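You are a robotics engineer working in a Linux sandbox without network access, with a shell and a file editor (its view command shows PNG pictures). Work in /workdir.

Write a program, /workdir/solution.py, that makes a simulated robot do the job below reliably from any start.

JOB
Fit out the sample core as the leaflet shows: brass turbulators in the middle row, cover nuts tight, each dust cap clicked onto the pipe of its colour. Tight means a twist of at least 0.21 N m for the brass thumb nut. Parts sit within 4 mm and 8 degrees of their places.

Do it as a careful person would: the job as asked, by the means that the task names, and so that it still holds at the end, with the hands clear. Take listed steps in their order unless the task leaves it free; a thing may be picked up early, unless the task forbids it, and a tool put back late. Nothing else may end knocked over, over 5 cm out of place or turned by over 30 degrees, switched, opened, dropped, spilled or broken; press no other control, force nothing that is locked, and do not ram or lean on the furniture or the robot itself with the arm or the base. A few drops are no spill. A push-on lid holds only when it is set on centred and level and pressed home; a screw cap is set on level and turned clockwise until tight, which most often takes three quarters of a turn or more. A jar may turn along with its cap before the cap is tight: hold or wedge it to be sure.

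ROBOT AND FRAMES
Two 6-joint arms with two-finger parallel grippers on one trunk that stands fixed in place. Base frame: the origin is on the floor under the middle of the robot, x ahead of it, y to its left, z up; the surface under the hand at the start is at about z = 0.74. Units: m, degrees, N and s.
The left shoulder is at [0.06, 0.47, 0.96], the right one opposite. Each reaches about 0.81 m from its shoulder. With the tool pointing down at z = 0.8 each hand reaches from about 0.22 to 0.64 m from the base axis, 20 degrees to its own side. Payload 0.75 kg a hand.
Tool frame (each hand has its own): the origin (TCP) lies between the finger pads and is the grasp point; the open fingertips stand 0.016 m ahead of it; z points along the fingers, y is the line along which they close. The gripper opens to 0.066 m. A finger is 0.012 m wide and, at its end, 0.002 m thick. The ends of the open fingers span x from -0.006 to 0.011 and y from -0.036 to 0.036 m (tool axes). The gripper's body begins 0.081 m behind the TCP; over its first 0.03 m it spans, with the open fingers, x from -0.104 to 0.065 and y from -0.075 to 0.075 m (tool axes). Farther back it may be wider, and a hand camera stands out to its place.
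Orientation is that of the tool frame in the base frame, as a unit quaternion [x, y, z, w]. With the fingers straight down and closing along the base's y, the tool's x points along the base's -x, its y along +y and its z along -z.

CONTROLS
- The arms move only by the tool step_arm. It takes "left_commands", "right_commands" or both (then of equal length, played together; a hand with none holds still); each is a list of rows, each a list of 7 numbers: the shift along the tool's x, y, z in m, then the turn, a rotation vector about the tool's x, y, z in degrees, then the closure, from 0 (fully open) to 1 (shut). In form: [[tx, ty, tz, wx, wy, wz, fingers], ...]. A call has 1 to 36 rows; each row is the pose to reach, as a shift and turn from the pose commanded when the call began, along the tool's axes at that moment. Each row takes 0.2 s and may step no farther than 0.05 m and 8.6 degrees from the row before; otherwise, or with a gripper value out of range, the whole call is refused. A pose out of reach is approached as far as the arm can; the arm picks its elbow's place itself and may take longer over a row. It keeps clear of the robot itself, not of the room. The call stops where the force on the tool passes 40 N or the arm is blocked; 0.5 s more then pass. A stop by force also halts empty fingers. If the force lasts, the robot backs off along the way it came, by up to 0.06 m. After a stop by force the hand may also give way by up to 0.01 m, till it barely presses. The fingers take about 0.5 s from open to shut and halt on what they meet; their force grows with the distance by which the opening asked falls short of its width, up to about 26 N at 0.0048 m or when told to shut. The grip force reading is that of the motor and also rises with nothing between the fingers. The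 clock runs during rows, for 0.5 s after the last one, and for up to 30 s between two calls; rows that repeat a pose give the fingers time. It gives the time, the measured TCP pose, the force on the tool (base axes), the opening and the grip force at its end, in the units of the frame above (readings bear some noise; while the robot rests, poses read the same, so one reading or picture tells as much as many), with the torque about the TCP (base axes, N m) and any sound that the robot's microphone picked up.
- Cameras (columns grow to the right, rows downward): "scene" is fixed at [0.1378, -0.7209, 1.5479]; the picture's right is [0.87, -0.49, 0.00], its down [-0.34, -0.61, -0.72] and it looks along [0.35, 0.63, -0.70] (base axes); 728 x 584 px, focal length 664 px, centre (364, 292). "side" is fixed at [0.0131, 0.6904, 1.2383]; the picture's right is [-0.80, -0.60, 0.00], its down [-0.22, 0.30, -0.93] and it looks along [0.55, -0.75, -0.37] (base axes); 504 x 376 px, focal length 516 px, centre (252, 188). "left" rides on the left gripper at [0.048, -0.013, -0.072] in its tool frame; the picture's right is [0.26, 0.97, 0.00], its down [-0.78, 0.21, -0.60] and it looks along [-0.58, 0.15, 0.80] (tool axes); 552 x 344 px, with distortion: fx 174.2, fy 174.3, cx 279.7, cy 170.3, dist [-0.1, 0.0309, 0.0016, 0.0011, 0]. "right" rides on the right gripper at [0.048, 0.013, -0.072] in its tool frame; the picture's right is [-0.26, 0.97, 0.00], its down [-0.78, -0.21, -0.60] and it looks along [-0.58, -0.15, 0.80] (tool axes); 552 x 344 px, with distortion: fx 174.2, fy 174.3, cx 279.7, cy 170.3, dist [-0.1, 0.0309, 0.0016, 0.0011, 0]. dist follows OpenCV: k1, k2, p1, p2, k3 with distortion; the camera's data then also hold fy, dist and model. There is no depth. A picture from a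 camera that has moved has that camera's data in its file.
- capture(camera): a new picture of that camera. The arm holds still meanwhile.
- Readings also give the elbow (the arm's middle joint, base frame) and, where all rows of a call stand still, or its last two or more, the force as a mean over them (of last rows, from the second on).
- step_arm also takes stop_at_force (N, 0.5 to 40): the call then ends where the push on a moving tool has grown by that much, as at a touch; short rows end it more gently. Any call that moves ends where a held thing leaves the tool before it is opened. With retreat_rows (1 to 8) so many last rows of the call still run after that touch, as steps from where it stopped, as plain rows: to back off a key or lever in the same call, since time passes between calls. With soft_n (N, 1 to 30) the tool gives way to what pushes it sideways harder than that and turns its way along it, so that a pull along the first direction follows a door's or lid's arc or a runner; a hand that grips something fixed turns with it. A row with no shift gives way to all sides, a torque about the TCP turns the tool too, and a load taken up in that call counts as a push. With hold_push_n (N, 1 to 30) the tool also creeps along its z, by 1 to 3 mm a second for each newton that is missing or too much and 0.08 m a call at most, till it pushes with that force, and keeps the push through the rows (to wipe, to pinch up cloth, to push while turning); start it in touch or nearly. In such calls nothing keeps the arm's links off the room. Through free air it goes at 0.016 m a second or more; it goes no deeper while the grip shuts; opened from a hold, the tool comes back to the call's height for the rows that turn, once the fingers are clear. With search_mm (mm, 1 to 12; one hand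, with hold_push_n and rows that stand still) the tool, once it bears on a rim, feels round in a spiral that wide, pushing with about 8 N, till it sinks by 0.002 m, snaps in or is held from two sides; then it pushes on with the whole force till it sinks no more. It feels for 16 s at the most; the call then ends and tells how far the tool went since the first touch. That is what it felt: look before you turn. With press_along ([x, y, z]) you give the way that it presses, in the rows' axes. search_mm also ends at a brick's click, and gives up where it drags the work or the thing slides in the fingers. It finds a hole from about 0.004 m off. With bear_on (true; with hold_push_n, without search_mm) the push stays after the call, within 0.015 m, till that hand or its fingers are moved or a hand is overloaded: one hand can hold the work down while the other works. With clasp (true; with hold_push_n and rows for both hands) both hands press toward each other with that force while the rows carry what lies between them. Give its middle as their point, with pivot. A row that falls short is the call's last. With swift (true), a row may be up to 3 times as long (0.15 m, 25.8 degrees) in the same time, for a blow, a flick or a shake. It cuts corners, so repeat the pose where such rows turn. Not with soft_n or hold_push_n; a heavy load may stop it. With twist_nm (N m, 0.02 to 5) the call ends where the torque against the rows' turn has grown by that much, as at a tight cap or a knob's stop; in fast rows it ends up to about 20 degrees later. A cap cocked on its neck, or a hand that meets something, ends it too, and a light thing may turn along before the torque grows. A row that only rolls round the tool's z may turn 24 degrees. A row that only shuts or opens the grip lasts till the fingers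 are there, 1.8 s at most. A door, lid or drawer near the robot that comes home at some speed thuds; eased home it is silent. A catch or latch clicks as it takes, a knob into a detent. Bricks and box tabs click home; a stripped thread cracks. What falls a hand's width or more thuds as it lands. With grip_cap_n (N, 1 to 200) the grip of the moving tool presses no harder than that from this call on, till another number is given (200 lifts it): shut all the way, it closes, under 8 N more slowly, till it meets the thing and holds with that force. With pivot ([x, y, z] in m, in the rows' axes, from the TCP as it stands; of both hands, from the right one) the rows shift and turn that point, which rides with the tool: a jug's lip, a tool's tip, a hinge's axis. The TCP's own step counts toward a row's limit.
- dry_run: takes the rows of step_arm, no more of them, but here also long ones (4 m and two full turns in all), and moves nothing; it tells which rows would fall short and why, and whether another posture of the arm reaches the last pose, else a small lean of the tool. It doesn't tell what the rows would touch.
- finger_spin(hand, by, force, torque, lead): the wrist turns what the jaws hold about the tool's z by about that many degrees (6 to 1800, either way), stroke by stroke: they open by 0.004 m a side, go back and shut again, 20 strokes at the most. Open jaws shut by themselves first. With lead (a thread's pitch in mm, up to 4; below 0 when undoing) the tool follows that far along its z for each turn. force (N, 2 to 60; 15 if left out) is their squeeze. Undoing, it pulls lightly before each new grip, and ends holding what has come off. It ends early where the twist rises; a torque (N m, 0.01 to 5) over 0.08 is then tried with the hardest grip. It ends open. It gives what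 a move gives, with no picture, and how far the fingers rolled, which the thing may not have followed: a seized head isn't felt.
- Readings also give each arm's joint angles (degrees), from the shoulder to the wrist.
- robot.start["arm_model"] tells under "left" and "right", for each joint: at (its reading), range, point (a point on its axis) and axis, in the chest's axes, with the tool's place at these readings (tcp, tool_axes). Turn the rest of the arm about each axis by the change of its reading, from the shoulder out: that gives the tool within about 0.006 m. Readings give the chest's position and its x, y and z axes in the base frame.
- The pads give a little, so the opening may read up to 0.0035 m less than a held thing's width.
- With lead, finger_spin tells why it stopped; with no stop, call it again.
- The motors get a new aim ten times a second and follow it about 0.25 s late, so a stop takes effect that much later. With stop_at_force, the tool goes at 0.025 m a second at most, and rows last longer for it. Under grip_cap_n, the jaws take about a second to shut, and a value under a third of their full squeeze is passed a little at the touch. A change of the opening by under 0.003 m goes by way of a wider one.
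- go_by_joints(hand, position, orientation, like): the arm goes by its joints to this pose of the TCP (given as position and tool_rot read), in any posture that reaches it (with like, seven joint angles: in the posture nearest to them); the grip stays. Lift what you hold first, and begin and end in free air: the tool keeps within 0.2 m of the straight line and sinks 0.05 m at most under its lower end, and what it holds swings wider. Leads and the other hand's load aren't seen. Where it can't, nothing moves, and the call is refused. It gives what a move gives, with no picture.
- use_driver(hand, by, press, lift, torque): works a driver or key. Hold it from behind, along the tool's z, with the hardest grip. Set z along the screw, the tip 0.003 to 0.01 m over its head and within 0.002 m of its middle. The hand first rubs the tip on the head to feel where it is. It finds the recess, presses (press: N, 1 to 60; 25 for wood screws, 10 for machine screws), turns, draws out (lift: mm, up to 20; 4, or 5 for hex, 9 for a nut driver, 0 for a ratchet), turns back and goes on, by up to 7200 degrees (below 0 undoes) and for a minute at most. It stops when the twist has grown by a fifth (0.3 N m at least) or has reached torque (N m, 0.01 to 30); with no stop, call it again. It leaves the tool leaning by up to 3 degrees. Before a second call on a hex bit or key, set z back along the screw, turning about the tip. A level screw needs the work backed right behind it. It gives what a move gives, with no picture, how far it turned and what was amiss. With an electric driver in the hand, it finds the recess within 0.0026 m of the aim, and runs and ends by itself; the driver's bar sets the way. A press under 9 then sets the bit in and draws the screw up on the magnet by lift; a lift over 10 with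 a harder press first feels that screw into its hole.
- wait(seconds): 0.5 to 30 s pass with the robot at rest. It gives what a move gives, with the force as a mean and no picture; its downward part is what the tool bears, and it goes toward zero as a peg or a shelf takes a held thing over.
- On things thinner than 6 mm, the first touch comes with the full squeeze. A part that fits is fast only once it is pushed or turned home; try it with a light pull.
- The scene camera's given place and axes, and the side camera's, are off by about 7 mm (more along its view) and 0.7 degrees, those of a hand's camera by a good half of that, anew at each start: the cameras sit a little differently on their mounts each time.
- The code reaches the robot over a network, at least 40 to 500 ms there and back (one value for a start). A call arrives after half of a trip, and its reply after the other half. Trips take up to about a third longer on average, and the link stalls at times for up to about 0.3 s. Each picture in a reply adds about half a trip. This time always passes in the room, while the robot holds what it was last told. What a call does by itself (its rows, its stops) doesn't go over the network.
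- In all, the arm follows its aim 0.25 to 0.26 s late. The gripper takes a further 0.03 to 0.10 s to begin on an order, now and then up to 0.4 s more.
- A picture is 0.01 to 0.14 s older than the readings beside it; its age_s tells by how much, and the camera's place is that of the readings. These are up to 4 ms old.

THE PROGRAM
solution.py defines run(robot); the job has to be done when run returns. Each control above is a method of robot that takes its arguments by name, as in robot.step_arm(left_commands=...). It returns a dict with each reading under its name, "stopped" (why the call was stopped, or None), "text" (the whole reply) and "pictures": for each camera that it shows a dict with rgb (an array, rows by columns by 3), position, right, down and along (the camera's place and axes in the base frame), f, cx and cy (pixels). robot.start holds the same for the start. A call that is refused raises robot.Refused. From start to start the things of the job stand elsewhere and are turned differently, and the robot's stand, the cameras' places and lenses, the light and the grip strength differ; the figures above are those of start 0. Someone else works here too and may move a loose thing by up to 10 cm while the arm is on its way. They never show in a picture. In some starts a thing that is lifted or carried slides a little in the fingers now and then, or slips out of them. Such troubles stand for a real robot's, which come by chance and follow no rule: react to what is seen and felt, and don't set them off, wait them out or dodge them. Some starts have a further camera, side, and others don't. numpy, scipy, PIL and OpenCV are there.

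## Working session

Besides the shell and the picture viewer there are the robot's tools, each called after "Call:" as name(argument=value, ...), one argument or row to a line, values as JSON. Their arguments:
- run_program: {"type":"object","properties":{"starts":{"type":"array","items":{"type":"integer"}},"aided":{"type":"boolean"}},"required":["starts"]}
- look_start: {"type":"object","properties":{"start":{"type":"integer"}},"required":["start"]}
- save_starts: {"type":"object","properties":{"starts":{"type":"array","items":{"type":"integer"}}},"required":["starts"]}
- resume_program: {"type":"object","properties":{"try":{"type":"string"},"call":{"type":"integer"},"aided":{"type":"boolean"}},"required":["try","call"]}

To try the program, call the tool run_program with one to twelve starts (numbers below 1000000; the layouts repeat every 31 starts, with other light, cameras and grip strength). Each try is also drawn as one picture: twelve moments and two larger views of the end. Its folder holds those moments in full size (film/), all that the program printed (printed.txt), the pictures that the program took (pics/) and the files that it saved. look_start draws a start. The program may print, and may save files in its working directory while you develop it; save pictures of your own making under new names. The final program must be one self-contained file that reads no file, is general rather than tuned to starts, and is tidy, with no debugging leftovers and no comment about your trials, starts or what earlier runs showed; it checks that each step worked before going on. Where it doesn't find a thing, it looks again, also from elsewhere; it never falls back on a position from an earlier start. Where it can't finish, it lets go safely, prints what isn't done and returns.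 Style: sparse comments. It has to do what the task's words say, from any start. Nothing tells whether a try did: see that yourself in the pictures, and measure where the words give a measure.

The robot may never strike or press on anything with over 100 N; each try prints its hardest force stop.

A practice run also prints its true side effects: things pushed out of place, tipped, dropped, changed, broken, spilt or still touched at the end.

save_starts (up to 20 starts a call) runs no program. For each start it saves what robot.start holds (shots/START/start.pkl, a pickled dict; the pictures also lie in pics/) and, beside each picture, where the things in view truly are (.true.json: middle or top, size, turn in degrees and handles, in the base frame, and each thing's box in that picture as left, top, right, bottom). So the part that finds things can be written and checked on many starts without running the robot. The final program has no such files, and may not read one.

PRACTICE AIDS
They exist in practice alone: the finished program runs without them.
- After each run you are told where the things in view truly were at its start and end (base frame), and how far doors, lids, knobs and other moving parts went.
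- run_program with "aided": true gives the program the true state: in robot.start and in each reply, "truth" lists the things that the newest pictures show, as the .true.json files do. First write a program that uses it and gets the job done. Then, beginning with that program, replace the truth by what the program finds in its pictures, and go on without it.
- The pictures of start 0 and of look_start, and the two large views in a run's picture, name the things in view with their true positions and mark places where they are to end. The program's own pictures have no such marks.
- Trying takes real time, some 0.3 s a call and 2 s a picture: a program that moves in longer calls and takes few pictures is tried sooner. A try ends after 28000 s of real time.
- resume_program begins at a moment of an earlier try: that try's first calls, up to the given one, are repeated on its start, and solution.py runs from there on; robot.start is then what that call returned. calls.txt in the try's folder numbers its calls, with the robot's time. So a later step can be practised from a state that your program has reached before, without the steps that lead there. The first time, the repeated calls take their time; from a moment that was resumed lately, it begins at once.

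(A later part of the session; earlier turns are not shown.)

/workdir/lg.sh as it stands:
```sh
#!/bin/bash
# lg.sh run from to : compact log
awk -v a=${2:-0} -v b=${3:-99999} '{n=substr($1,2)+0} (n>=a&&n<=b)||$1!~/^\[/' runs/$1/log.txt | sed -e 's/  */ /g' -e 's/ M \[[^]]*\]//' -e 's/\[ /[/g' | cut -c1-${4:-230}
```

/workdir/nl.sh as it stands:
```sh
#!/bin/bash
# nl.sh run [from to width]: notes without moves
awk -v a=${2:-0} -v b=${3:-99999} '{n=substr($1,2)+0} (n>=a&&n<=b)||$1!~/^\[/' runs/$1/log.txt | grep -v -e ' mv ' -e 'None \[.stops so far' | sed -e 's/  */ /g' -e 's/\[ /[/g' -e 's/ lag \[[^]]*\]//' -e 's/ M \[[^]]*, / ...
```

Call:
run_program(
  starts=[0,1,4,8,10,13,16,17,23,24,25,30],
  aided=true,
)

```text
start 0: the program ran to its end; ended at 1129 s after 602 calls; force stops 0; side effects: none; picture: runs/034_start0/film.png
truly, at the start (base frame, m): steel turbulator middle [0.429, 0.25, 0.786], turned -86.0 degrees; steel turbulator middle [0.447, 0.172, 0.786], turned -77.0 degrees; steel turbulator middle [0.473, 0.261, 0.786], turned -68.0 degrees; steel turbulator middle [0.483, 0.222, 0.786], turned -86.0 degrees; steel turbulator middle [0.527, 0.232, 0.786], turned -77.0 degrees; steel turbulator middle [0.537, 0.194, 0.786], turned -68.0 degrees; steel turbulator middle [0.563, 0.282, 0.786], turned -86.0 degrees; steel turbulator middle [0.572, 0.243, 0.786], turned -77.0 degrees; brass turbulator middle [0.438, 0.211, 0.786], turned -68.0 degrees; brass turbulator middle [0.492, 0.183, 0.786], turned -86.0 degrees; brass turbulator middle [0.518, 0.271, 0.786], turned -77.0 degrees; header gasket middle [0.502, -0.328, 0.757], turned -75.0 degrees; header cover middle [0.675, -0.349, 0.765], turned -96.0 degrees;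 brass thumb nut middle [0.377, -0.04, 0.747], turned -120.0 degrees; brass thumb nut middle [0.282, -0.318, 0.747], turned -72.0 degrees; red dust cap middle [0.322, -0.043, 0.748], turned -20.0 degrees
truly, at the end (base frame, m): steel turbulator middle [0.567, -0.126, 0.788], turned 89.0 degrees; steel turbulator middle [0.503, -0.088, 0.788], turned -67.0 degrees; steel turbulator middle [0.568, -0.089, 0.788], turned -63.0 degrees; steel turbulator middle [0.568, -0.05, 0.788], turned -70.0 degrees; steel turbulator middle [0.504, -0.012, 0.788], turned -69.0 degrees; steel turbulator middle [0.503, -0.05, 0.788], turned -55.0 degrees; steel turbulator middle [0.566, -0.014, 0.788], turned -65.0 degrees; steel turbulator middle [0.505, -0.126, 0.788], turned -80.0 degrees; brass turbulator middle [0.535, -0.107, 0.788], turned -70.0 degrees; brass turbulator middle [0.535, -0.069, 0.788], turned -72.0 degrees; brass turbulator middle [0.534, -0.03, 0.788], turned -38.0 degrees; header gasket middle [0.535, -0.069, 0.813], turned -90.0 degrees; header cover middle [0.536, -0.069, 0.839], turned -90.0 degrees; brass thumb nut middle [0.535, -0.155, 0.847], turned -100.0 degrees; brass thumb nut middle [0.306, -0.313, 0.754], turned -76.0 degrees; red dust cap middle [0.535, 0.065, 0.811], turned 3.0 degrees
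Trying again: a part slipped from the right hand
failed 3 no thumb nut is in sight

start 1: the program ran to its end; ended at 1530 s after 732 calls; force stops 0; side effects: none; picture: runs/034_start1/film.png
truly, at the start (base frame, m): steel turbulator middle [0.524, 0.37, 0.786], turned -126.0 degrees; steel turbulator middle [0.488, 0.299, 0.786], turned -117.0 degrees; steel turbulator middle [0.565, 0.349, 0.786], turned -108.0 degrees; steel turbulator middle [0.547, 0.314, 0.786], turned -126.0 degrees; steel turbulator middle [0.588, 0.293, 0.786], turned -117.0 degrees; steel turbulator middle [0.569, 0.257, 0.786], turned -108.0 degrees; steel turbulator middle [0.647, 0.307, 0.786], turned -126.0 degrees; steel turbulator middle [0.629, 0.272, 0.786], turned -117.0 degrees; brass turbulator middle [0.506, 0.335, 0.786], turned -108.0 degrees; brass turbulator middle [0.528, 0.278, 0.786], turned -126.0 degrees; brass turbulator middle [0.606, 0.328, 0.786], turned -117.0 degrees; header gasket middle [0.491, -0.239, 0.757], turned -97.0 degrees; header cover middle [0.691, -0.302, 0.765], turned -101.0 degrees; brass thumb nut middle [0.435, 0.08, 0.747], turned -119.0 degrees; brass thumb nut middle [0.474, 0.023, 0.747], turned -140.0 degrees; red dust cap middle [0.388, -0.009, 0.748], turned -151.0 degrees
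truly, at the end (base frame, m): steel turbulator middle [0.616, 0.088, 0.788], turned 141.0 degrees; steel turbulator middle [0.617, -0.025, 0.788], turned 146.0 degrees; steel turbulator middle [0.553, 0.011, 0.788], turned 119.0 degrees; steel turbulator middle [0.552, -0.026, 0.788], turned 120.0 degrees; steel turbulator middle [0.618, 0.05, 0.788], turned 141.0 degrees; steel turbulator middle [0.617, 0.011, 0.788], turned 125.0 degrees; steel turbulator middle [0.553, 0.088, 0.788], turned 115.0 degrees; steel turbulator middle [0.552, 0.05, 0.788], turned 114.0 degrees; brass turbulator middle [0.584, 0.031, 0.788], turned 125.0 degrees; brass turbulator middle [0.586, 0.07, 0.788], turned 142.0 degrees; brass turbulator middle [0.585, -0.007, 0.788], turned 123.0 degrees; header gasket middle [0.585, 0.03, 0.813], turned -90.0 degrees; header cover middle [0.585, 0.03, 0.839], turned -90.0 degrees; brass thumb nut middle [0.585, -0.055, 0.847], turned -100.0 degrees; brass thumb nut middle [0.585, 0.115, 0.847], turned -114.0 degrees; red dust cap middle [0.585, 0.165, 0.811], turned -137.0 degrees

start 4: the program ran to its end; ended at 1686 s after 804 calls; force stops 0; side effects: none; picture: runs/034_start4/film.png
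truly, at the start (base frame, m): steel turbulator middle [0.46, 0.24, 0.786], turned -81.0 degrees; steel turbulator middle [0.485, 0.163, 0.786], turned -72.0 degrees; steel turbulator middle [0.504, 0.254, 0.786], turned -63.0 degrees; steel turbulator middle [0.516, 0.215, 0.786], turned -81.0 degrees; steel turbulator middle [0.56, 0.229, 0.786], turned -72.0 degrees; steel turbulator middle [0.572, 0.191, 0.786], turned -63.0 degrees; steel turbulator middle [0.592, 0.282, 0.786], turned -81.0 degrees; steel turbulator middle [0.604, 0.243, 0.786], turned -72.0 degrees; brass turbulator middle [0.472, 0.202, 0.786], turned -63.0 degrees; brass turbulator middle [0.528, 0.177, 0.786], turned -81.0 degrees; brass turbulator middle [0.548, 0.268, 0.786], turned -72.0 degrees; header gasket middle [0.58, -0.245, 0.757], turned -90.0 degrees; header cover middle [0.73, -0.251, 0.765], turned 88.0 degrees; brass thumb nut middle [0.517, 0.02, 0.747], turned -64.0 degrees; brass thumb nut middle [0.346, -0.127, 0.747], turned -67.0 degrees; red dust cap middle [0.516, -0.051, 0.748], turned -87.0 degrees
truly, at the end (base frame, m): steel turbulator middle [0.666, -0.027, 0.788], turned 70.0 degrees; steel turbulator middle [0.603, 0.012, 0.788], turned -55.0 degrees; steel turbulator middle [0.667, 0.049, 0.788], turned -20.0 degrees; steel turbulator middle [0.604, 0.088, 0.788], turned -55.0 degrees; brass turbulator middle [0.636, -0.008, 0.788], turned -55.0 degrees; header gasket middle [0.635, 0.03, 0.813], turned -90.0 degrees; header cover middle [0.635, 0.031, 0.839], turned 90.0 degrees; brass thumb nut middle [0.635, 0.115, 0.847], turned -57.0 degrees; brass thumb nut middle [0.635, -0.055, 0.847], turned -62.0 degrees; red dust cap middle [0.635, 0.165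, 0.811], turned -84.0 degrees; blue dust cap middle [0.635, -0.105, 0.811], turned 35.0 degrees; turbulator stand middle [0.537, 0.224, 0.775], turned -72.0 degrees; gasket rest middle [0.58, -0.245, 0.748], turned -90.0 degrees
Trying again: the red cap has moved

start 8: the program ran to its end; ended at 774 s after 417 calls; force stops 0; side effects: hx cover is still touched; picture: runs/034_start8/film.png
truly, at the start (base frame, m): steel turbulator middle [0.476, 0.223, 0.786], turned -104.0 degrees; steel turbulator middle [0.468, 0.143, 0.786], turned -95.0 degrees; steel turbulator middle [0.522, 0.219, 0.786], turned -86.0 degrees; steel turbulator middle [0.518, 0.179, 0.786], turned -104.0 degrees; steel turbulator middle [0.564, 0.174, 0.786], turned -95.0 degrees; steel turbulator middle [0.56, 0.135, 0.786], turned -86.0 degrees; steel turbulator middle [0.613, 0.21, 0.786], turned -104.0 degrees; steel turbulator middle [0.609, 0.17, 0.786], turned -95.0 degrees; brass turbulator middle [0.472, 0.183, 0.786], turned -86.0 degrees; brass turbulator middle [0.514, 0.139, 0.786], turned -104.0 degrees; brass turbulator middle [0.567, 0.214, 0.786], turned -95.0 degrees; header gasket middle [0.496, -0.367, 0.757], turned -91.0 degrees; header cover middle [0.75, -0.349, 0.765], turned -98.0 degrees; brass thumb nut middle [0.416, -0.112, 0.747], turned -35.0 degrees; brass thumb nut middle [0.563, -0.231, 0.747], turned -108.0 degrees; red dust cap middle [0.468, -0.079, 0.748], turned -103.0 degrees
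truly, at the end (base frame, m): steel turbulator middle [0.617, -0.128, 0.788], turned -25.0 degrees; steel turbulator middle [0.552, -0.128, 0.788], turned 60.0 degrees; steel turbulator middle [0.616, -0.09, 0.788], turned 59.0 degrees; steel turbulator middle [0.616, -0.051, 0.788], turned -62.0 degrees; steel turbulator middle [0.552, -0.088, 0.788], turned -64.0 degrees; steel turbulator middle [0.552, -0.05, 0.788], turned -62.0 degrees; steel turbulator middle [0.618, -0.011, 0.788], turned -63.0 degrees; steel turbulator middle [0.552, -0.013, 0.788], turned -65.0 degrees; brass turbulator middle [0.586, -0.109, 0.788], turned 15.0 degrees; brass turbulator middle [0.585, -0.03, 0.788], turned -34.0 degrees; brass turbulator middle [0.584, -0.07, 0.788], turned -28.0 degrees; header gasket middle [0.585, -0.07, 0.813], turned -90.0 degrees; header cover middle [0.385, -0.397, 0.963], turned -65.0 degrees; brass thumb nut middle [0.416, -0.112, 0.747], turned -35.0 degrees; brass thumb nut middle [0.563, -0.231, 0.747], turned -108.0 degrees; red dust cap middle [0.468, -0.079, 0.748], turned -103.0 degrees
failed 1 the cover does not go over the studs

start 10: the program ran to its end; ended at 1496 s after 728 calls; force stops 1, the hardest at 40 N; side effects: none; picture: runs/034_start10/film.png
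truly, at the start (base frame, m): steel turbulator middle [0.454, 0.351, 0.786], turned -107.0 degrees; steel turbulator middle [0.442, 0.272, 0.786], turned -98.0 degrees; steel turbulator middle [0.499, 0.344, 0.786], turned -89.0 degrees; steel turbulator middle [0.493, 0.305, 0.786], turned -107.0 degrees; steel turbulator middle [0.539, 0.298, 0.786], turned -98.0 degrees; steel turbulator middle [0.533, 0.259, 0.786], turned -89.0 degrees; steel turbulator middle [0.59, 0.331, 0.786], turned -107.0 degrees; steel turbulator middle [0.584, 0.291, 0.786], turned -98.0 degrees; brass turbulator middle [0.448, 0.312, 0.786], turned -89.0 degrees; brass turbulator middle [0.487, 0.265, 0.786], turned -107.0 degrees; brass turbulator middle [0.545, 0.338, 0.786], turned -98.0 degrees; header gasket middle [0.507, -0.254, 0.757], turned -101.0 degrees; header cover middle [0.725, -0.249, 0.765], turned -100.0 degrees; brass thumb nut middle [0.49, -0.033, 0.747], turned -91.0 degrees; brass thumb nut middle [0.416, -0.062, 0.747], turned -88.0 degrees; red dust cap middle [0.497, 0.11, 0.748], turned -17.0 degrees
truly, at the end (base frame, m): steel turbulator middle [0.618, -0.027, 0.788], turned -56.0 degrees; steel turbulator middle [0.616, 0.087, 0.788], turned -37.0 degrees; steel turbulator middle [0.618, 0.011, 0.788], turned -54.0 degrees; steel turbulator middle [0.619, 0.049, 0.788], turned -50.0 degrees; steel turbulator middle [0.552, -0.028, 0.788], turned -65.0 degrees; steel turbulator middle [0.552, 0.012, 0.788], turned -60.0 degrees; steel turbulator middle [0.554, 0.087, 0.788], turned -53.0 degrees; steel turbulator middle [0.552, 0.049, 0.788], turned -50.0 degrees; brass turbulator middle [0.584, 0.031, 0.788], turned -55.0 degrees; brass turbulator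 middle [0.585, -0.006, 0.788], turned -57.0 degrees; brass turbulator middle [0.584, 0.069, 0.788], turned -42.0 degrees; header gasket middle [0.585, 0.03, 0.813], turned -90.0 degrees; header cover middle [0.586, 0.031, 0.839], turned -90.0 degrees; brass thumb nut middle [0.585, 0.115, 0.847], turned -53.0 degrees; brass thumb nut middle [0.585, -0.055, 0.847], turned -42.0 degrees; red dust cap middle [0.585, 0.165, 0.811], turned -28.0 degrees

start 13: the program ran to its end; ended at 1584 s after 760 calls; force stops 0; side effects: none; picture: runs/034_start13/film.png
truly, at the start (base frame, m): steel turbulator middle [0.457, 0.296, 0.786], turned -124.0 degrees; steel turbulator middle [0.423, 0.224, 0.786], turned -115.0 degrees; steel turbulator middle [0.499, 0.277, 0.786], turned -106.0 degrees; steel turbulator middle [0.482, 0.241, 0.786], turned -124.0 degrees; steel turbulator middle [0.523, 0.221, 0.786], turned -115.0 degrees; steel turbulator middle [0.506, 0.185, 0.786], turned -106.0 degrees; steel turbulator middle [0.582, 0.237, 0.786], turned -124.0 degrees; steel turbulator middle [0.565, 0.201, 0.786], turned -115.0 degrees; brass turbulator middle [0.44, 0.26, 0.786], turned -106.0 degrees; brass turbulator middle [0.465, 0.204, 0.786], turned -124.0 degrees; brass turbulator middle [0.54, 0.257, 0.786], turned -115.0 degrees; header gasket middle [0.384, -0.325, 0.757], turned -105.0 degrees; header cover middle [0.641, -0.344, 0.765], turned -93.0 degrees; brass thumb nut middle [0.365, -0.098, 0.747], turned -111.0 degrees; brass thumb nut middle [0.432, -0.103, 0.747], turned -119.0 degrees; red dust cap middle [0.35, -0.159, 0.748], turned -147.0 degrees
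truly, at the end (base frame, m): steel turbulator middle [0.566, -0.128, 0.788], turned 85.0 degrees; steel turbulator middle [0.568, -0.013, 0.788], turned 124.0 degrees; steel turbulator middle [0.568, -0.089, 0.788], turned -60.0 degrees; steel turbulator middle [0.568, -0.049, 0.788], turned -43.0 degrees; steel turbulator middle [0.503, -0.125, 0.788], turned -68.0 degrees; steel turbulator middle [0.503, -0.088, 0.788], turned -68.0 degrees; steel turbulator middle [0.504, -0.012, 0.788], turned 113.0 degrees; steel turbulator middle [0.502, -0.05, 0.788], turned 120.0 degrees; brass turbulator middle [0.535, -0.107, 0.788], turned -72.0 degrees; brass turbulator middle [0.535, -0.068, 0.788], turned -65.0 degrees; brass turbulator middle [0.534, -0.031, 0.788], turned -44.0 degrees; header gasket middle [0.535, -0.069, 0.813], turned -90.0 degrees; header cover middle [0.535, -0.069, 0.839], turned -90.0 degrees; brass thumb nut middle [0.535, -0.155, 0.847], turned -88.0 degrees; brass thumb nut middle [0.535, 0.015, 0.847], turned -96.0 degrees; red dust cap middle [0.535, 0.065, 0.811], turned -148.0 degrees
failed 4 the red cap does not click

start 16: the program ran to its end; ended at 1452 s after 715 calls; force stops 0; side effects: none; picture: runs/034_start16/film.png
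truly, at the start (base frame, m): steel turbulator middle [0.444, 0.276, 0.786], turned -138.0 degrees; steel turbulator middle [0.393, 0.214, 0.786], turned -129.0 degrees; steel turbulator middle [0.479, 0.247, 0.786], turned -120.0 degrees; steel turbulator middle [0.454, 0.216, 0.786], turned -138.0 degrees; steel turbulator middle [0.49, 0.187, 0.786], turned -129.0 degrees; steel turbulator middle [0.465, 0.156, 0.786], turned -120.0 degrees; steel turbulator middle [0.551, 0.189, 0.786], turned -138.0 degrees; steel turbulator middle [0.526, 0.158, 0.786], turned -129.0 degrees; brass turbulator middle [0.419, 0.245, 0.786], turned -120.0 degrees; brass turbulator middle [0.429, 0.185, 0.786], turned -138.0 degrees; brass turbulator middle [0.515, 0.218, 0.786], turned -129.0 degrees; header gasket middle [0.435, -0.372, 0.757], turned -60.0 degrees; header cover middle [0.678, -0.4, 0.765], turned -118.0 degrees; brass thumb nut middle [0.382, -0.111, 0.747], turned -101.0 degrees; brass thumb nut middle [0.422, -0.215, 0.747], turned -98.0 degrees; red dust cap middle [0.42, -0.019, 0.748], turned -95.0 degrees
truly, at the end (base frame, m): header gasket middle [0.534, -0.07, 0.813], turned -90.0 degrees; header cover middle [0.536, -0.069, 0.839], turned -90.0 degrees; brass thumb nut middle [0.535, 0.015, 0.847], turned -38.0 degrees; brass thumb nut middle [0.535, -0.155, 0.847], turned -59.0 degrees; red dust cap middle [0.535, 0.065, 0.811], turned -87.0 degrees; blue dust cap middle [0.535, -0.205, 0.811], turned -71.0 degrees; gasket rest middle [0.435, -0.372, 0.748], turned -60.0 degrees; turbulator stand middle [0.471, 0.202, 0.775], turned -129.0 degrees

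start 17: the program ran to its end; ended at 1372 s after 710 calls; force stops 0; side effects: none; picture: runs/034_start17/film.png
truly, at the start (base frame, m): steel turbulator middle [0.343, 0.314, 0.786], turned -85.0 degrees; steel turbulator middle [0.362, 0.236, 0.786], turned -76.0 degrees; steel turbulator middle [0.387, 0.325, 0.786], turned -67.0 degrees; steel turbulator middle [0.397, 0.286, 0.786], turned -85.0 degrees; steel turbulator middle [0.442, 0.297, 0.786], turned -76.0 degrees; steel turbulator middle [0.451, 0.258, 0.786], turned -67.0 degrees; steel turbulator middle [0.477, 0.347, 0.786], turned -85.0 degrees; steel turbulator middle [0.486, 0.308, 0.786], turned -76.0 degrees; brass turbulator middle [0.352, 0.275, 0.786], turned -67.0 degrees; brass turbulator middle [0.407, 0.247, 0.786], turned -85.0 degrees; brass turbulator middle [0.432, 0.336, 0.786], turned -76.0 degrees; header gasket middle [0.489, -0.247, 0.757], turned -86.0 degrees; header cover middle [0.685, -0.282, 0.765], turned 92.0 degrees; brass thumb nut middle [0.434, 0.093, 0.747], turned 17.0 degrees; brass thumb nut middle [0.428, 0.029, 0.747], turned -156.0 degrees; red dust cap middle [0.377, -0.101, 0.748], turned -52.0 degrees
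truly, at the end (base frame, m): steel turbulator middle [0.502, 0.012, 0.788], turned -61.0 degrees; steel turbulator middle [0.566, 0.049, 0.788], turned -52.0 degrees; steel turbulator middle [0.567, -0.026, 0.788], turned -71.0 degrees; steel turbulator middle [0.502, -0.026, 0.788], turned -61.0 degrees; steel turbulator middle [0.568, 0.087, 0.788], turned -39.0 degrees; steel turbulator middle [0.503, 0.05, 0.788], turned -63.0 degrees; brass turbulator middle [0.535, 0.031, 0.788], turned -59.0 degrees; brass turbulator middle [0.534, 0.067, 0.788], turned -59.0 degrees; header gasket middle [0.535, 0.03, 0.813], turned -90.0 degrees; header cover middle [0.534, 0.03, 0.839], turned 90.0 degrees; brass thumb nut middle [0.535, 0.115, 0.847], turned 46.0 degrees; brass thumb nut middle [0.535, -0.055, 0.847], turned -116.0 degrees; red dust cap middle [0.535, 0.165, 0.811], turned -49.0 degrees; blue dust cap middle [0.535, -0.105, 0.811], turned -102.0 degrees; turbulator stand middle [0.416, 0.296, 0.775], turned -77.0 degrees; gasket rest middle [0.489, -0.247, 0.748], turned -86.0 degrees
Trying again: the left hand missed a part

start 23: the program ran to its end; ended at 1809 s after 732 calls; force stops 0; side effects: none; picture: runs/034_start23/film.png
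truly, at the start (base frame, m): steel turbulator middle [0.345, 0.264, 0.786], turned -111.0 degrees; steel turbulator middle [0.329, 0.186, 0.786], turned -102.0 degrees; steel turbulator middle [0.39, 0.255, 0.786], turned -93.0 degrees; steel turbulator middle [0.382, 0.216, 0.786], turned -111.0 degrees; steel turbulator middle [0.427, 0.207, 0.786], turned -102.0 degrees; steel turbulator middle [0.419, 0.168, 0.786], turned -93.0 degrees; steel turbulator middle [0.48, 0.237, 0.786], turned -111.0 degrees; steel turbulator middle [0.472, 0.197, 0.786], turned -102.0 degrees; brass turbulator middle [0.337, 0.225, 0.786], turned -93.0 degrees; brass turbulator middle [0.374, 0.177, 0.786], turned -111.0 degrees; brass turbulator middle [0.435, 0.246, 0.786], turned -102.0 degrees; header gasket middle [0.44, -0.301, 0.757], turned -91.0 degrees; header cover middle [0.68, -0.332, 0.765], turned -106.0 degrees; brass thumb nut middle [0.399, -0.091, 0.747], turned -95.0 degrees; brass thumb nut middle [0.414, -0.157, 0.747], turned -4.0 degrees; red dust cap middle [0.409, -0.038, 0.748], turned -108.0 degrees
truly, at the end (base frame, m): header gasket middle [0.535, -0.07, 0.813], turned -90.0 degrees; header cover middle [0.535, -0.069, 0.839], turned -90.0 degrees; brass thumb nut middle [0.535, 0.015, 0.847], turned -89.0 degrees; brass thumb nut middle [0.535, -0.155, 0.847], turned 30.0 degrees; red dust cap middle [0.535, 0.065, 0.811], turned -93.0 degrees; blue dust cap middle [0.535, -0.205, 0.81], turned -119.0 degrees; gasket rest middle [0.44, -0.301, 0.748], turned -91.0 degrees; turbulator stand middle [0.403, 0.213, 0.775], turned -102.0 degrees

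start 24: the program ran to its end; ended at 1565 s after 784 calls; force stops 0; side effects: none; picture: runs/034_start24/film.png
truly, at the start (base frame, m): steel turbulator middle [0.464, 0.226, 0.786], turned -130.0 degrees; steel turbulator middle [0.423, 0.157, 0.786], turned -121.0 degrees; steel turbulator middle [0.504, 0.202, 0.786], turned -112.0 degrees; steel turbulator middle [0.483, 0.168, 0.786], turned -130.0 degrees; steel turbulator middle [0.523, 0.144, 0.786], turned -121.0 degrees; steel turbulator middle [0.502, 0.11, 0.786], turned -112.0 degrees; steel turbulator middle [0.583, 0.154, 0.786], turned -130.0 degrees; steel turbulator middle [0.562, 0.12, 0.786], turned -121.0 degrees; brass turbulator middle [0.444, 0.191, 0.786], turned -112.0 degrees; brass turbulator middle [0.462, 0.133, 0.786], turned -130.0 degrees; brass turbulator middle [0.543, 0.178, 0.786], turned -121.0 degrees; header gasket middle [0.535, -0.446, 0.757], turned -55.0 degrees; header cover middle [0.73, -0.38, 0.765], turned -84.0 degrees; brass thumb nut middle [0.535, -0.277, 0.747], turned -108.0 degrees; brass thumb nut middle [0.433, -0.215, 0.747], turned -66.0 degrees; red dust cap middle [0.336, -0.211, 0.748], turned -152.0 degrees
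truly, at the end (base frame, m): header gasket middle [0.536, -0.119, 0.813], turned -90.0 degrees; header cover middle [0.536, -0.12, 0.839], turned -90.0 degrees; brass thumb nut middle [0.535, -0.035, 0.847], turned -96.0 degrees; brass thumb nut middle [0.535, -0.205, 0.847], turned -131.0 degrees; red dust cap middle [0.535, 0.015, 0.811], turned -101.0 degrees; blue dust cap middle [0.535, -0.255, 0.811], turned -73.0 degrees; gasket rest middle [0.535, -0.446, 0.748], turned -55.0 degrees; turbulator stand middle [0.502, 0.154, 0.775], turned -122.0 degrees
Trying again: the red cap has moved

start 25: the program ran to its end; ended at 1169 s after 601 calls; force stops 0; side effects: none; picture: runs/034_start25/film.png
truly, at the start (base frame, m): steel turbulator middle [0.464, 0.305, 0.786], turned -93.0 degrees; steel turbulator middle [0.472, 0.226, 0.786], turned -84.0 degrees; steel turbulator middle [0.509, 0.31, 0.786], turned -75.0 degrees; steel turbulator middle [0.513, 0.27, 0.786], turned -93.0 degrees; steel turbulator middle [0.559, 0.275, 0.786], turned -84.0 degrees; steel turbulator middle [0.563, 0.235, 0.786], turned -75.0 degrees; steel turbulator middle [0.601, 0.319, 0.786], turned -93.0 degrees; steel turbulator middle [0.605, 0.279, 0.786], turned -84.0 degrees; brass turbulator middle [0.468, 0.265, 0.786], turned -75.0 degrees; brass turbulator middle [0.517, 0.23, 0.786], turned -93.0 degrees; brass turbulator middle [0.555, 0.315, 0.786], turned -84.0 degrees; header gasket middle [0.557, -0.317, 0.757], turned -102.0 degrees; header cover middle [0.734, -0.293, 0.765], turned -93.0 degrees; brass thumb nut middle [0.291, -0.086, 0.747], turned -125.0 degrees; brass thumb nut middle [0.478, -0.156, 0.747], turned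 -121.0 degrees; red dust cap middle [0.398, 0.036, 0.748], turned 58.0 degrees
truly, at the end (base frame, m): steel turbulator middle [0.566, -0.078, 0.788], turned -62.0 degrees; steel turbulator middle [0.566, 0.037, 0.788], turned -40.0 degrees; steel turbulator middle [0.566, -0.038, 0.788], turned -61.0 degrees; steel turbulator middle [0.503, -0.076, 0.788], turned -63.0 degrees; steel turbulator middle [0.502, -0.038, 0.788], turned -60.0 degrees; steel turbulator middle [0.502, 0.038, 0.788], turned -59.0 degrees; brass turbulator middle [0.535, -0.058, 0.788], turned -68.0 degrees; brass turbulator middle [0.534, -0.019, 0.788], turned -63.0 degrees; brass turbulator middle [0.536, 0.019, 0.788], turned -43.0 degrees; header gasket middle [0.535, -0.021, 0.813], turned -90.0 degrees; header cover middle [0.535, -0.019, 0.839], turned -90.0 degrees; brass thumb nut middle [0.273, -0.075, 0.754], turned -127.0 degrees; brass thumb nut middle [0.535, -0.105, 0.847], turned -81.0 degrees; red dust cap middle [0.535, 0.115, 0.811], turned 59.0 degrees; blue dust cap middle [0.535, -0.155, 0.811], turned -106.0 degrees; turbulator stand middle [0.534, 0.276, 0.775], turned -84.0 degrees
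Trying again: a part slipped from the right hand
failed 3 no thumb nut is in sight
Trying again: the blue cap has moved

start 30: the program ran to its end; ended at 1461 s after 698 calls; force stops 0; side effects: none; picture: runs/034_start30/film.png
truly, at the start (base frame, m): steel turbulator middle [0.406, 0.191, 0.786], turned -85.0 degrees; steel turbulator middle [0.426, 0.113, 0.786], turned -76.0 degrees; steel turbulator middle [0.45, 0.202, 0.786], turned -67.0 degrees; steel turbulator middle [0.46, 0.163, 0.786], turned -85.0 degrees; steel turbulator middle [0.505, 0.175, 0.786], turned -76.0 degrees; steel turbulator middle [0.515, 0.136, 0.786], turned -67.0 degrees; steel turbulator middle [0.539, 0.225, 0.786], turned -85.0 degrees; steel turbulator middle [0.549, 0.186, 0.786], turned -76.0 degrees; brass turbulator middle [0.416, 0.152, 0.786], turned -67.0 degrees; brass turbulator middle [0.47, 0.125, 0.786], turned -85.0 degrees; brass turbulator middle [0.495, 0.214, 0.786], turned -76.0 degrees; header gasket middle [0.542, -0.379, 0.757], turned -97.0 degrees; header cover middle [0.701, -0.37, 0.765], turned -85.0 degrees; brass thumb nut middle [0.474, -0.106, 0.747], turned -110.0 degrees; brass thumb nut middle [0.489, -0.24, 0.747], turned -76.0 degrees; red dust cap middle [0.464, -0.043, 0.748], turned -101.0 degrees
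truly, at the end (base frame, m): steel turbulator middle [0.617, -0.088, 0.788], turned 56.0 degrees; steel turbulator middle [0.553, -0.049, 0.788], turned -62.0 degrees; steel turbulator middle [0.618, -0.127, 0.788], turned -14.0 degrees; steel turbulator middle [0.619, -0.051, 0.788], turned -64.0 degrees; steel turbulator middle [0.554, -0.126, 0.788], turned 58.0 degrees; steel turbulator middle [0.617, -0.012, 0.788], turned -55.0 degrees; steel turbulator middle [0.554, -0.088, 0.788], turned -64.0 degrees; brass turbulator middle [0.586, -0.03, 0.788], turned -39.0 degrees; brass turbulator middle [0.584, -0.069, 0.788], turned -31.0 degrees; header gasket middle [0.585, -0.07, 0.813], turned -90.0 degrees; header cover middle [0.585, -0.07, 0.839], turned -90.0 degrees; brass thumb nut middle [0.416, -0.063, 0.747], turned -138.0 degrees; brass thumb nut middle [0.585, -0.155, 0.847], turned -4.0 degrees; red dust cap middle [0.585, 0.065, 0.811], turned -87.0 degrees; blue dust cap middle [0.585, -0.205, 0.811], turned -127.0 degrees; gasket rest middle [0.542, -0.379, 0.748], turned -97.0 degrees
Trying again: a part slipped from the right hand
Trying again: a part slipped from the right hand
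Trying again: the thumb nut has moved
Trying again: the thumb nut has moved
Trying again: the thumb nut has moved
Trying again: the thumb nut has moved
failed 3 the thumb nut has moved
```

```bash
cd /workdir; for r in runs/034*; do a=$(stat -c %Y $r/solution.py); b=$(stat -c %Y $r/log.txt); echo $(basename $r) $(date -d @$a +%T) real $((b-a)) tilts: $(grep ROW $r/log.txt | grep -o ', -\?[0-9.]*, [0-9]*)\]' | awk '{print $3+0}' | tr '\n' ' ') lost $(grep -c LOST $r/log.txt) none $(grep -c 'BLADE None' $r/log.txt) blades $(grep -c BLADE $r/log.txt) moves $(grep -c MOVE $r/log.txt); done; grep -h -e '>> ' runs/034*/log.txt | sed -e 's/^\[[0-9]*\] *//' -e 's/[0-9]\+/N/g' | cut -c1-150 | sort | uniq -c | sort -rn | head -30
```

```text
034_start0 22:23:59 real 2415 tilts: 0 0 0 0 0 0 1 1 0 0 0 lost 1 none 0 blades 12 moves 12
034_start1 22:25:29 real 3500 tilts: 0 0 3 0 0 0 1 0 0 0 0 lost 0 none 0 blades 11 moves 11
034_start10 22:24:00 real 3378 tilts: 0 0 0 0 0 0 0 0 0 0 0 lost 0 none 0 blades 11 moves 11
034_start13 22:24:00 real 3578 tilts: 0 0 1 0 0 0 0 0 0 0 0 lost 1 none 0 blades 12 moves 12
034_start16 22:24:37 real 3288 tilts: 0 0 0 0 0 0 0 0 0 0 0 lost 0 none 0 blades 12 moves 12
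034_start17 22:25:33 real 3181 tilts: 0 0 0 0 1 0 0 0 0 0 0 lost 0 none 0 blades 11 moves 11
034_start23 22:24:37 real 3987 tilts: 0 0 0 0 0 0 0 0 0 0 0 lost 0 none 0 blades 12 moves 12
034_start24 22:24:37 real 3426 tilts: 0 0 1 0 0 0 0 0 0 1 0 lost 0 none 0 blades 15 moves 15
034_start25 22:24:42 real 2472 tilts: 0 0 0 0 0 0 0 0 0 0 0 lost 1 none 0 blades 11 moves 11
034_start30 22:25:27 real 3103 tilts: 0 0 1 0 0 1 1 0 0 0 0 lost 1 none 0 blades 15 moves 15
034_start4 22:24:04 real 3858 tilts: 0 0 0 0 0 0 1 0 0 0 0 lost 0 none 0 blades 12 moves 12
034_start8 22:25:26 real 1592 tilts: 0 0 0 1 0 0 0 0 0 0 0 lost 1 none 0 blades 15 moves 15
     24 >> step_arm stopped in row N (right hand): the torque grew by the amount asked; the commanded pose is now the measured one ['stopped in row N (right h
     22 >> step_arm None ['heard: snap']
     19 >> step_arm stopped in row N (left hand): the torque grew by the amount asked; the commanded pose is now the measured one ['stopped in row N (left han
      2 >> step_arm stopped in row N (right hand): the held thing left the tool; the commanded pose is now the measured one ['stopped in row N (right hand): t
      1 >> step_arm stopped in row N (left hand): the force on the tool passed its limit at N N (the readings are from after the stop); the commanded pose is 
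      1 >> step_arm None ['heard: pop']
```

```bash
cd /workdir; for s in 0 25 30; do echo == $s; ./nl.sh 034_start$s 0 9999 170 | grep -e PICK -e 'left the' -e LOST -e odd -e DONE -e HOVER -e span | head -24; done
```

```text
== 0
[320] DONE 0
[322] odd []
[358] DONE 1
[360] odd []
[360] PICK thumb nut right [375.89 -38.54 754.99] lean 6 az 54
[371] HOVER [533.94 -151.5 848.01] az 100 [0.8 -0.02 -0.01 -0.04 -0.41 0. ] [(43, 1.0), (43, 1.0)]
[387] NOTE span 0.5 [0.82 -1.63 -1.23] op 27.1 Fo [-14. -11. -1.] Mz [0.0] [([535, -155, 854], 152.0, 0)]
[493] DONE 2
[493] PICK thumb nut right [282.41 -316.35 755. ] lean 39 az 110
[530] LOST Trouble('no thumb nut is in sight') [301.21 215.6 927.32]
[534] odd [('brass thumb', [306, -313, 754], -76.0, 90)]
[534] PICK red cap left [320.61 -41.34 756.99] lean 24 az -63
[545] HOVER [532.1 68.5 815.01] az -40 [2.21 0.29 0.2 0.1 0.37 -0. ] [(31, 1.0), (31, 1.0)]
[563] DONE 4
[563] PICK blue cap right [428.42 99.6 756.98] lean 39 az 47
[574] HOVER [534.35 -201.5 815.01] az 55 [0.11 -0.01 0.35 0.02 0.76 0. ] [(35, 1.0), (35, 1.0)]
[595] DONE 5
== 25
[292] DONE 0
[294] odd []
[334] DONE 1
[336] odd []
[336] PICK thumb nut right [282.28 -88.56 754.99] lean 9 az 55
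[348] PICK thumb nut right [467.9 -161.56 754.99] lean 12 az 47
[360] HOVER [525.36 -111.12 848.04] az 104 [1.32 -0.14 -0.62 -0.08 -0.96 0. ] [(44, 1.0), (43, 1.0)]
[376] NOTE span 0.8 [0.15 -1.65 -2.15] op 26.5 Fo [-13. -13. -2.] Mz [0.06] [([535, -105, 854], 167.0, 0)]
[482] DONE 2
[507] LOST Trouble('no thumb nut is in sight') [295.7 257.09 930.69]
[511] odd [('brass thumb', [273, -75, 754], -127.0, 90)]
[511] PICK red cap left [390.89 31.06 757. ] lean 15 az -53
[523] HOVER [528.25 108.86 815.04] az -48 [1.39 0.27 -0.27 0.11 -0.09 -0. ] [(32, 1.0), (32, 1.0)]
[548] DONE 4
[548] PICK blue cap left [529. 133.24 756.99] lean 12 az -81
[561] PICK blue cap right [449.97 110.44 756.99] lean 57 az 36
[574] HOVER [524.7 -161.12 815.04] az 54 [0.02 -0.04 -0.48 0.04 -0.67 0. ] [(31, 0.91), (31, 0.91)]
[594] DONE 5
== 30
[378] DONE 0
[380] odd []
[392] >> step_arm stopped in row 8 (right hand): the held thing left the tool; the comma
[435] DONE 1
[437] odd []
[437] PICK thumb nut right [476.27 -104.21 754.99] lean 33 az 11
[446] >> step_arm stopped in row 2 (right hand): the held thing left the tool; the comma
[449] PICK thumb nut right [491.64 -237.76 754.99] lean 33 az -7
[460] HOVER [586.75 -152.42 848.01] az 97 [-0.7 0.23 0.16 0.06 -0.43 0. ] [(40, 0.89), (40, 0.89)]
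[474] NOTE span 0.5 [1.25 -0.17 -1.25] op 26.4 Fo [-11. -11. -1.] Mz [0.11] [([585, -155, 855], -111.0, 0)]
[585] DONE 2
[587] PICK thumb nut left [417.03 -62.18 754.99] lean 51 az -31
[595] PICK thumb nut left [417.05 -62.57 754.99] lean 51 az -31
[603] PICK thumb nut left [417.23 -62.56 754.99] lean 51 az -31
[611] PICK thumb nut left [417.32 -62.08 754.99] lean 51 az -31
[616] LOST Slipped('the thumb nut has moved') [414.34 -62.15 820.77]
[620] odd [('brass thumb', [416, -63, 747], -138.0, 180)]
[620] PICK red cap left [466.39 -40.89 757. ] lean 33 az -51
[633] HOVER [586.12 67.58 815.01] az -37 [1.31 0.11 1.22 0.06 0.61 -0. ] [(33, 1.0), (33, 1.0)]
[655] DONE 4
[655] PICK blue cap right [426.44 30.37 756.99] lean 21 az 54
[668] HOVER [586.89 -202.42 815.01] az 42 [1.15 -0. 0.28 0.01 0.29 0. ] [(32, 1.0), (32, 1.0)]
[691] DONE 5
```

```bash
cd /workdir; n=$(grep -n 'DONE 0' runs/034_start8/log.txt | head -1 | sed 's/.*\[\([0-9]*\)\].*/\1/'); ./lg.sh 034_start8 $n 9999 190 | head -62
```

```text
[360] mv r 7 [565.38 -160.1 887.38] q [34. 45. 54. -8. 66. 38.] lag [-0.04 -2.95 -0.69 -0.1 0.05 0.01] F [0.5 0.8 -2.6] op 33.8 0.0 t 657.9 
[360] DONE 0
[361] mv r 7 [531.04 -111.3 943.93] q [37. 30. 74. 2. 44. 0.] lag [0.15 -2.81 0.44 0.13 -0.64 -0.24] F [7.5 6.6 -0.2] op 33.8 0.0 t 660.5 
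[362] odd []
[363] mv r 8 [609.08 -370.02 925.44] q [10. 24. 87. 2. 37. -0.] lag [-0.18 -2.33 -0.51 -0.04 -0.06 0.3 ] F [9.1 2.7 -0.3] op 33.8 0.0 t 664.2 
[364] PLAN cover [742.34 -354.94 765. 0. 0. -8.65] [-6.08 0.53 19. ] lean 54 az -5 draw [-0.11 -0.02 -0. ]
[365] mv r 11 [735.6 -353. 834.52] q [16. 53. 64. -62. 24. 80.] lag [0.19 -0.35 -0.85 -0.93 -0.11 0.89] F [-7.9 -2.6 2.8] op 59.6 0.1 t 668.0 
[366] APPEARS [-0.5 0.23 0.25 -0.06 -0.11 -0.06] 115 0.85
[367] mv r 4 [735.75 -353.2 817.16] q [16. 55. 64. -66. 24. 84.] lag [0.29 -0.48 -0.8 -0.9 0.17 0.66] F [-8.5 -3. 3.4] op 59.6 0.0 t 669.7 
[368] mv r 4 [735.57 -351.87 804.98] q [17. 57. 64. -69. 24. 88.] lag [0.1 -0.35 -0.97 -0.19 0.03 0.15] F [-7.9 -3.4 3.3] op 59.6 0.0 t 671.2 
[369] mv r 3 [736.09 -352.76 792.87] q [17. 58. 63. -70. 24. 89.] lag [-0.19 -0.48 -0.68 -0.8 -0.16 0.77] F [-8.1 -1.9 3.8] op 59.6 0.0 t 672.4 
[370] mv r 3 [737.24 -353.52 789.86] q [17. 59. 63. -72. 23. 91.] lag [-0.15 -0.19 -0.73 -0.14 -0.13 -0.02] F [-4.5 -0.1 2.9] op 59.6 0.0 t 673.6 
[371] mv r 2 [735.22 -353.23 782.64] q [17. 59. 63. -72. 23. 91.] lag [0.14 -0.31 -0.91 -0.04 0.13 -0.18] F [-7.8 -2.2 3.6] op 59.6 0.0 t 674.7 
[372] mv r 5 [735.47 -352.85 782.5 ] q [17. 59. 63. -71. 23. 90.] lag [0.07 -0.46 -0.55 -0.73 -0.16 0.44] F [-8.1 -4.2 3.8] op 43.5 33.0 t 676.5 
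[373] mv r 16 [628.61 -370.58 782.47] q [18. 43. 99. -113. 25. 137.] lag [0.33 -2.38 -0.1 1.96 0.21 -1.41] F [7.7 1.9 -4.1] op 43.2 31.5 t 680.4 
[374] mv r 8 [628.6 -366.46 828.69] q [18. 37. 100. -102. 23. 125.] lag [0.13 -3.53 -0.26 0.98 -0.12 -1.2 ] F [7.3 2.6 -8.2] op 43.1 31.3 t 682.6 
[375] INHAND cover [0.04 -0.29 0.08 -0.03 -0.29 4.19] 103 0.68 holes [62.95 -293.67 -39.77 55. -293.47 -41.71] op 43.1
[376] mv r 12 [542.71 -269.88 918.27] q [35. 20. 108. -76. 32. 106.] lag [0.18 -2.83 -0.55 0.17 0.49 -0.75] F [6.8 2.4 -6.4] op 43.1 31.9 t 685.9 
[377] mv r 10 [570.72 -71.72 909.35] q [50. 48. 59. -55. 53. 87.] lag [0.1 -0.82 -1.79 0.25 0.55 -1.29] F [-7.7 -9.9 -3. ] op 43.1 31.5 t 688.5 
[378] INHAND cover [-0.06 -0.15 0.04 0.02 0.06 0.31] 116 0.76 holes [-2.49 0.91 41.24 -1.1 0.94 38.15] op 43.1
[379] mv r 2 [571.85 -71.52 903.66] q [50. 49. 57. -55. 54. 87.] lag [0.11 -0.94 -1.55 -0.34 0.42 -0.96] F [-6.6 -10.6 -2.5] op 43.1 31.7 t 689.8 
[380] mv r 2 [572.87 -71.31 902.37] q [50. 50. 57. -55. 54. 87.] lag [-0.14 -0.57 -1.66 -0.48 0.44 -0.48] F [-4.6 -4.2 -2.7] op 43.1 32.2 t 690.8 
[381] mv r 3 [572.47 -72.98 891.75] q [50. 50. 57. -56. 54. 87.] lag [-0.16 -0.84 -1.2 -0.49 0.16 -0.29] F [-6.5 -7.4 -2.4] op 43.1 32.1 t 692.0 
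[382] mv r 2 [573.17 -72.97 888.38] q [50. 51. 57. -56. 54. 88.] lag [-0.14 -1.04 -0.84 -0.76 -0.3 -0.14] F [-3.8 -4.2 -2.2] op 43.1 31.6 t 693.1 
[383] mv r 2 [573.74 -70.35 888.43] q [50. 51. 57. -56. 53. 89.] lag [0.08 -0.83 -0.49 -0.89 -0.23 0.14] F [1.7 2.1 -1.2] op 43.1 31.8 t 694.1 
[384] mv r 3 [574.1 -70.28 881.59] q [50. 52. 57. -58. 53. 90.] lag [-0.29 -0.99 -0.22 -0.26 -0.24 -0.43] F [2. 1.5 -1.6] op 43.1 31.6 t 695.4 
[385] mv r 2 [573.98 -71.62 878.5 ] q [50. 52. 58. -57. 52. 89.] lag [-0.16 -0.99 -0.08 -0.55 -0.05 0.07] F [0.9 2.4 -1.8] op 43.1 32.1 t 696.4 
[386] mv r 2 [573.78 -72.71 876.75] q [50. 52. 58. -57. 53. 90.] lag [0.2 -1.05 -0.15 -0.8 0.22 0.24] F [2.6 1.5 -1.7] op 43.1 31.8 t 697.4 
[387] INHAND cover [-0.02 0.04 -0. -0. 0.02 0.01] 108 0.71 holes [1.05 -0.89 6.79 0.97 -0.89 6.88] op 43.1
[388] mv r 2 [572.12 -71.69 876.11] q [50. 52. 58. -57. 52. 90.] lag [0.13 -0.99 -0.26 -0.81 0.04 0.31] F [-0.2 -0.7 -1. ] op 43.1 31.9 t 698.7 
[389] mv r 2 [572.41 -72.69 874.82] q [50. 52. 58. -57. 53. 90.] lag [-0.13 -0.83 -0.87 -1.04 -0.14 0.44] F [-5.3 -7.2 -2.4] op 43.1 31.7 t 699.7 
[390] mv r 2 [572.61 -72.88 869.66] q [50. 52. 58. -57. 52. 90.] lag [-0.11 -1.06 -0.81 -1.25 -0.31 0.67] F [-7.8 -8.3 -2.4] op 43.1 31.7 t 700.8 
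[391] mv r 2 [573.23 -72.07 869.35] q [50. 53. 58. -57. 52. 91.] lag [-0.1 -1.12 -0.13 -1.46 -0.38 0.69] F [-2.2 -1.5 -2.1] op 43.1 31.9 t 701.8 
[392] mv r 4 [574.46 -71.24 869.48] q [50. 53. 58. -58. 52. 92.] lag [0.17 -0.81 -0.02 -1.17 -0.37 0.56] F [-3.8 -3.6 1.1] op 43.1 31.8 t 703.2 
[393] INHAND cover [-0.12 -0.06 0. 0.01 0.61 0.24] 109 0.71 holes [1.32 0.72 0.19 1.61 0.72 -0.93] op 43.1
[394] mv r 24 [575.23 -69.67 869.26] q [50. 53. 58. -59. 51. 92.] lag [0.06 -0.84 -0.21 0.07 0.21 0.17] F [-0.2 -2. 2. ] op 42.8 31.5 t 708.9 
[395] INHAND cover [-0.75 -0.34 0.07 -0.24 4.26 1.32] 104 0.65 holes [-2.02 1.69 -0.42 3.71 1.79 0.16] op 42.8
[396] mv r 25 [574.41 -71.88 871.65] q [50. 52. 59. -59. 52. 92.] lag [0.16 -2.76 -0.81 -0.43 -0.06 -0.11] F [1.8 2.7 -5.8] op 42.5 29.4 t 715.0 
[397] INHAND cover [0.5 1.04 -0.14 0.08 4.3 3.97] 111 0.66 holes [-4.6 1.68 3.2 7.01 2.1 0.74] op 42.5
[398] mv r 34 [576.22 -71.17 870.15] q [50. 53. 58. -59. 51. 92.] lag [-0.03 -3.07 -0.4 -0.15 0.1 0.86] F [8.4 10.7 -5.3] op 42.5 29.6 t 722.9 
[399] INHAND cover [0.63 0.94 -0.12 0.06 4.26 4.39] 105 0.63 holes [-4.47 1.22 0.25 10.63 1.89 0.58] op 42.5
[400] mv r 32 [576.62 -70.46 870.25] q [50. 53. 58. -59. 51. 92.] lag [-0.05 -3.14 -0.15 -0.12 0.06 0.87] F [8.6 10.4 -4.3] op 42.5 29.7 t 730.4 
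[401] INHAND cover [0.64 1.04 -0.12 -0.02 4.12 4.38] 111 0.66 holes [-3.76 2.18 0.77 11.3 2.85 0.7 ] op 42.5
[402] mv r 35 [574.97 -69.43 870.08] q [50. 52. 59. -60. 51. 92.] lag [-0.22 -0.18 -1.21 0.33 0.46 0.25] F [-5.4 -5.3 2. ] op 42.1 29.7 t 738.5 
[403] INHAND cover [0.71 0.7 -0.14 0.04 4.05 4.41] 110 0.66 holes [-5.33 2.95 0.62 10.32 3.68 0.18] op 42.1
[405] mv r 37 [575.27 -69.32 869.92] q [50. 53. 59. -60. 51. 92.] lag [0. -0.22 -0.54 0.46 0.11 0.25] F [-0.7 0.2 4.4] op 42.1 29.1 t 747.7 
[406] INHAND cover [0.49 0.78 0.09 0.04 4.56 4.66] 104 0.62 holes [-5.84 3.1 0.66 10.65 3.9 0.47] op 42.1
[406] LOST Trouble('the cover does not go over the studs') [576.03 -69.35 869.93]
[407] mv r 3 [575.39 -69.31 869.92] q [50. 53. 59. -60. 51. 93.] lag [0.02 -0.12 -0.78 0.69 0.36 0.06] F [-0.6 -0.8 4.7] op 42.1 29.2 t 749.3 
[408] mv r 5 [573.24 -69.99 884.89] q [50. 51. 58. -57. 52. 89.] lag [0.09 -3.84 -1.15 -0.5 0.39 -0.26] F [1.6 2.7 -7.4] op 42.1 28.8 t 751.0 
[410] odd [('header cove', [587, -68, 866], -84.0, 5)]
[411] mv r 19 [384.29 -401.66 985.77] q [12. -10. 115. 1. 62. 0.] lag [-0.09 -2.12 -0.33 0.18 0.43 0.02] F [6.1 1.7 -3.2] op 42.1 29.4 t 755.8 
[412] mv l 12 [525.92 -16.71 946.04] q [44. 48. 44. 3. 56. -2.] lag [0.19 -0.25 -1.04 -0.09 -0.33 -0.03] F [-8.6 9.3 -1.5] op 7.8 0.1 t 760.9 
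[414] mv l 17 [385.95 399.48 989.87] q [10. -10. 115. 3. 65. -2.] lag [-0.29 -1.85 0.13 -0.14 0.42 -0.07] F [6.1 -2. 0.8] op 7.8 0.0 t 766.3 
[415] mv r 9 [527.87 -113.36 937.84] q [37. 30. 75. 2. 44. 0.] lag [0.13 -0.76 -0.96 0.06 -0.6 -0.17] F [-6.8 -5.4 -4.7] op 42.1 29.7 t 770.2 
[417] mv r 10 [384.44 -398.43 985.86] q [12. -9. 115. 1. 62. 1.] lag [-0.63 -2.25 -0.17 0.14 0.43 -0.49] F [7.3 1.9 -3.6] op 42.1 29.1 t 774.2 
```

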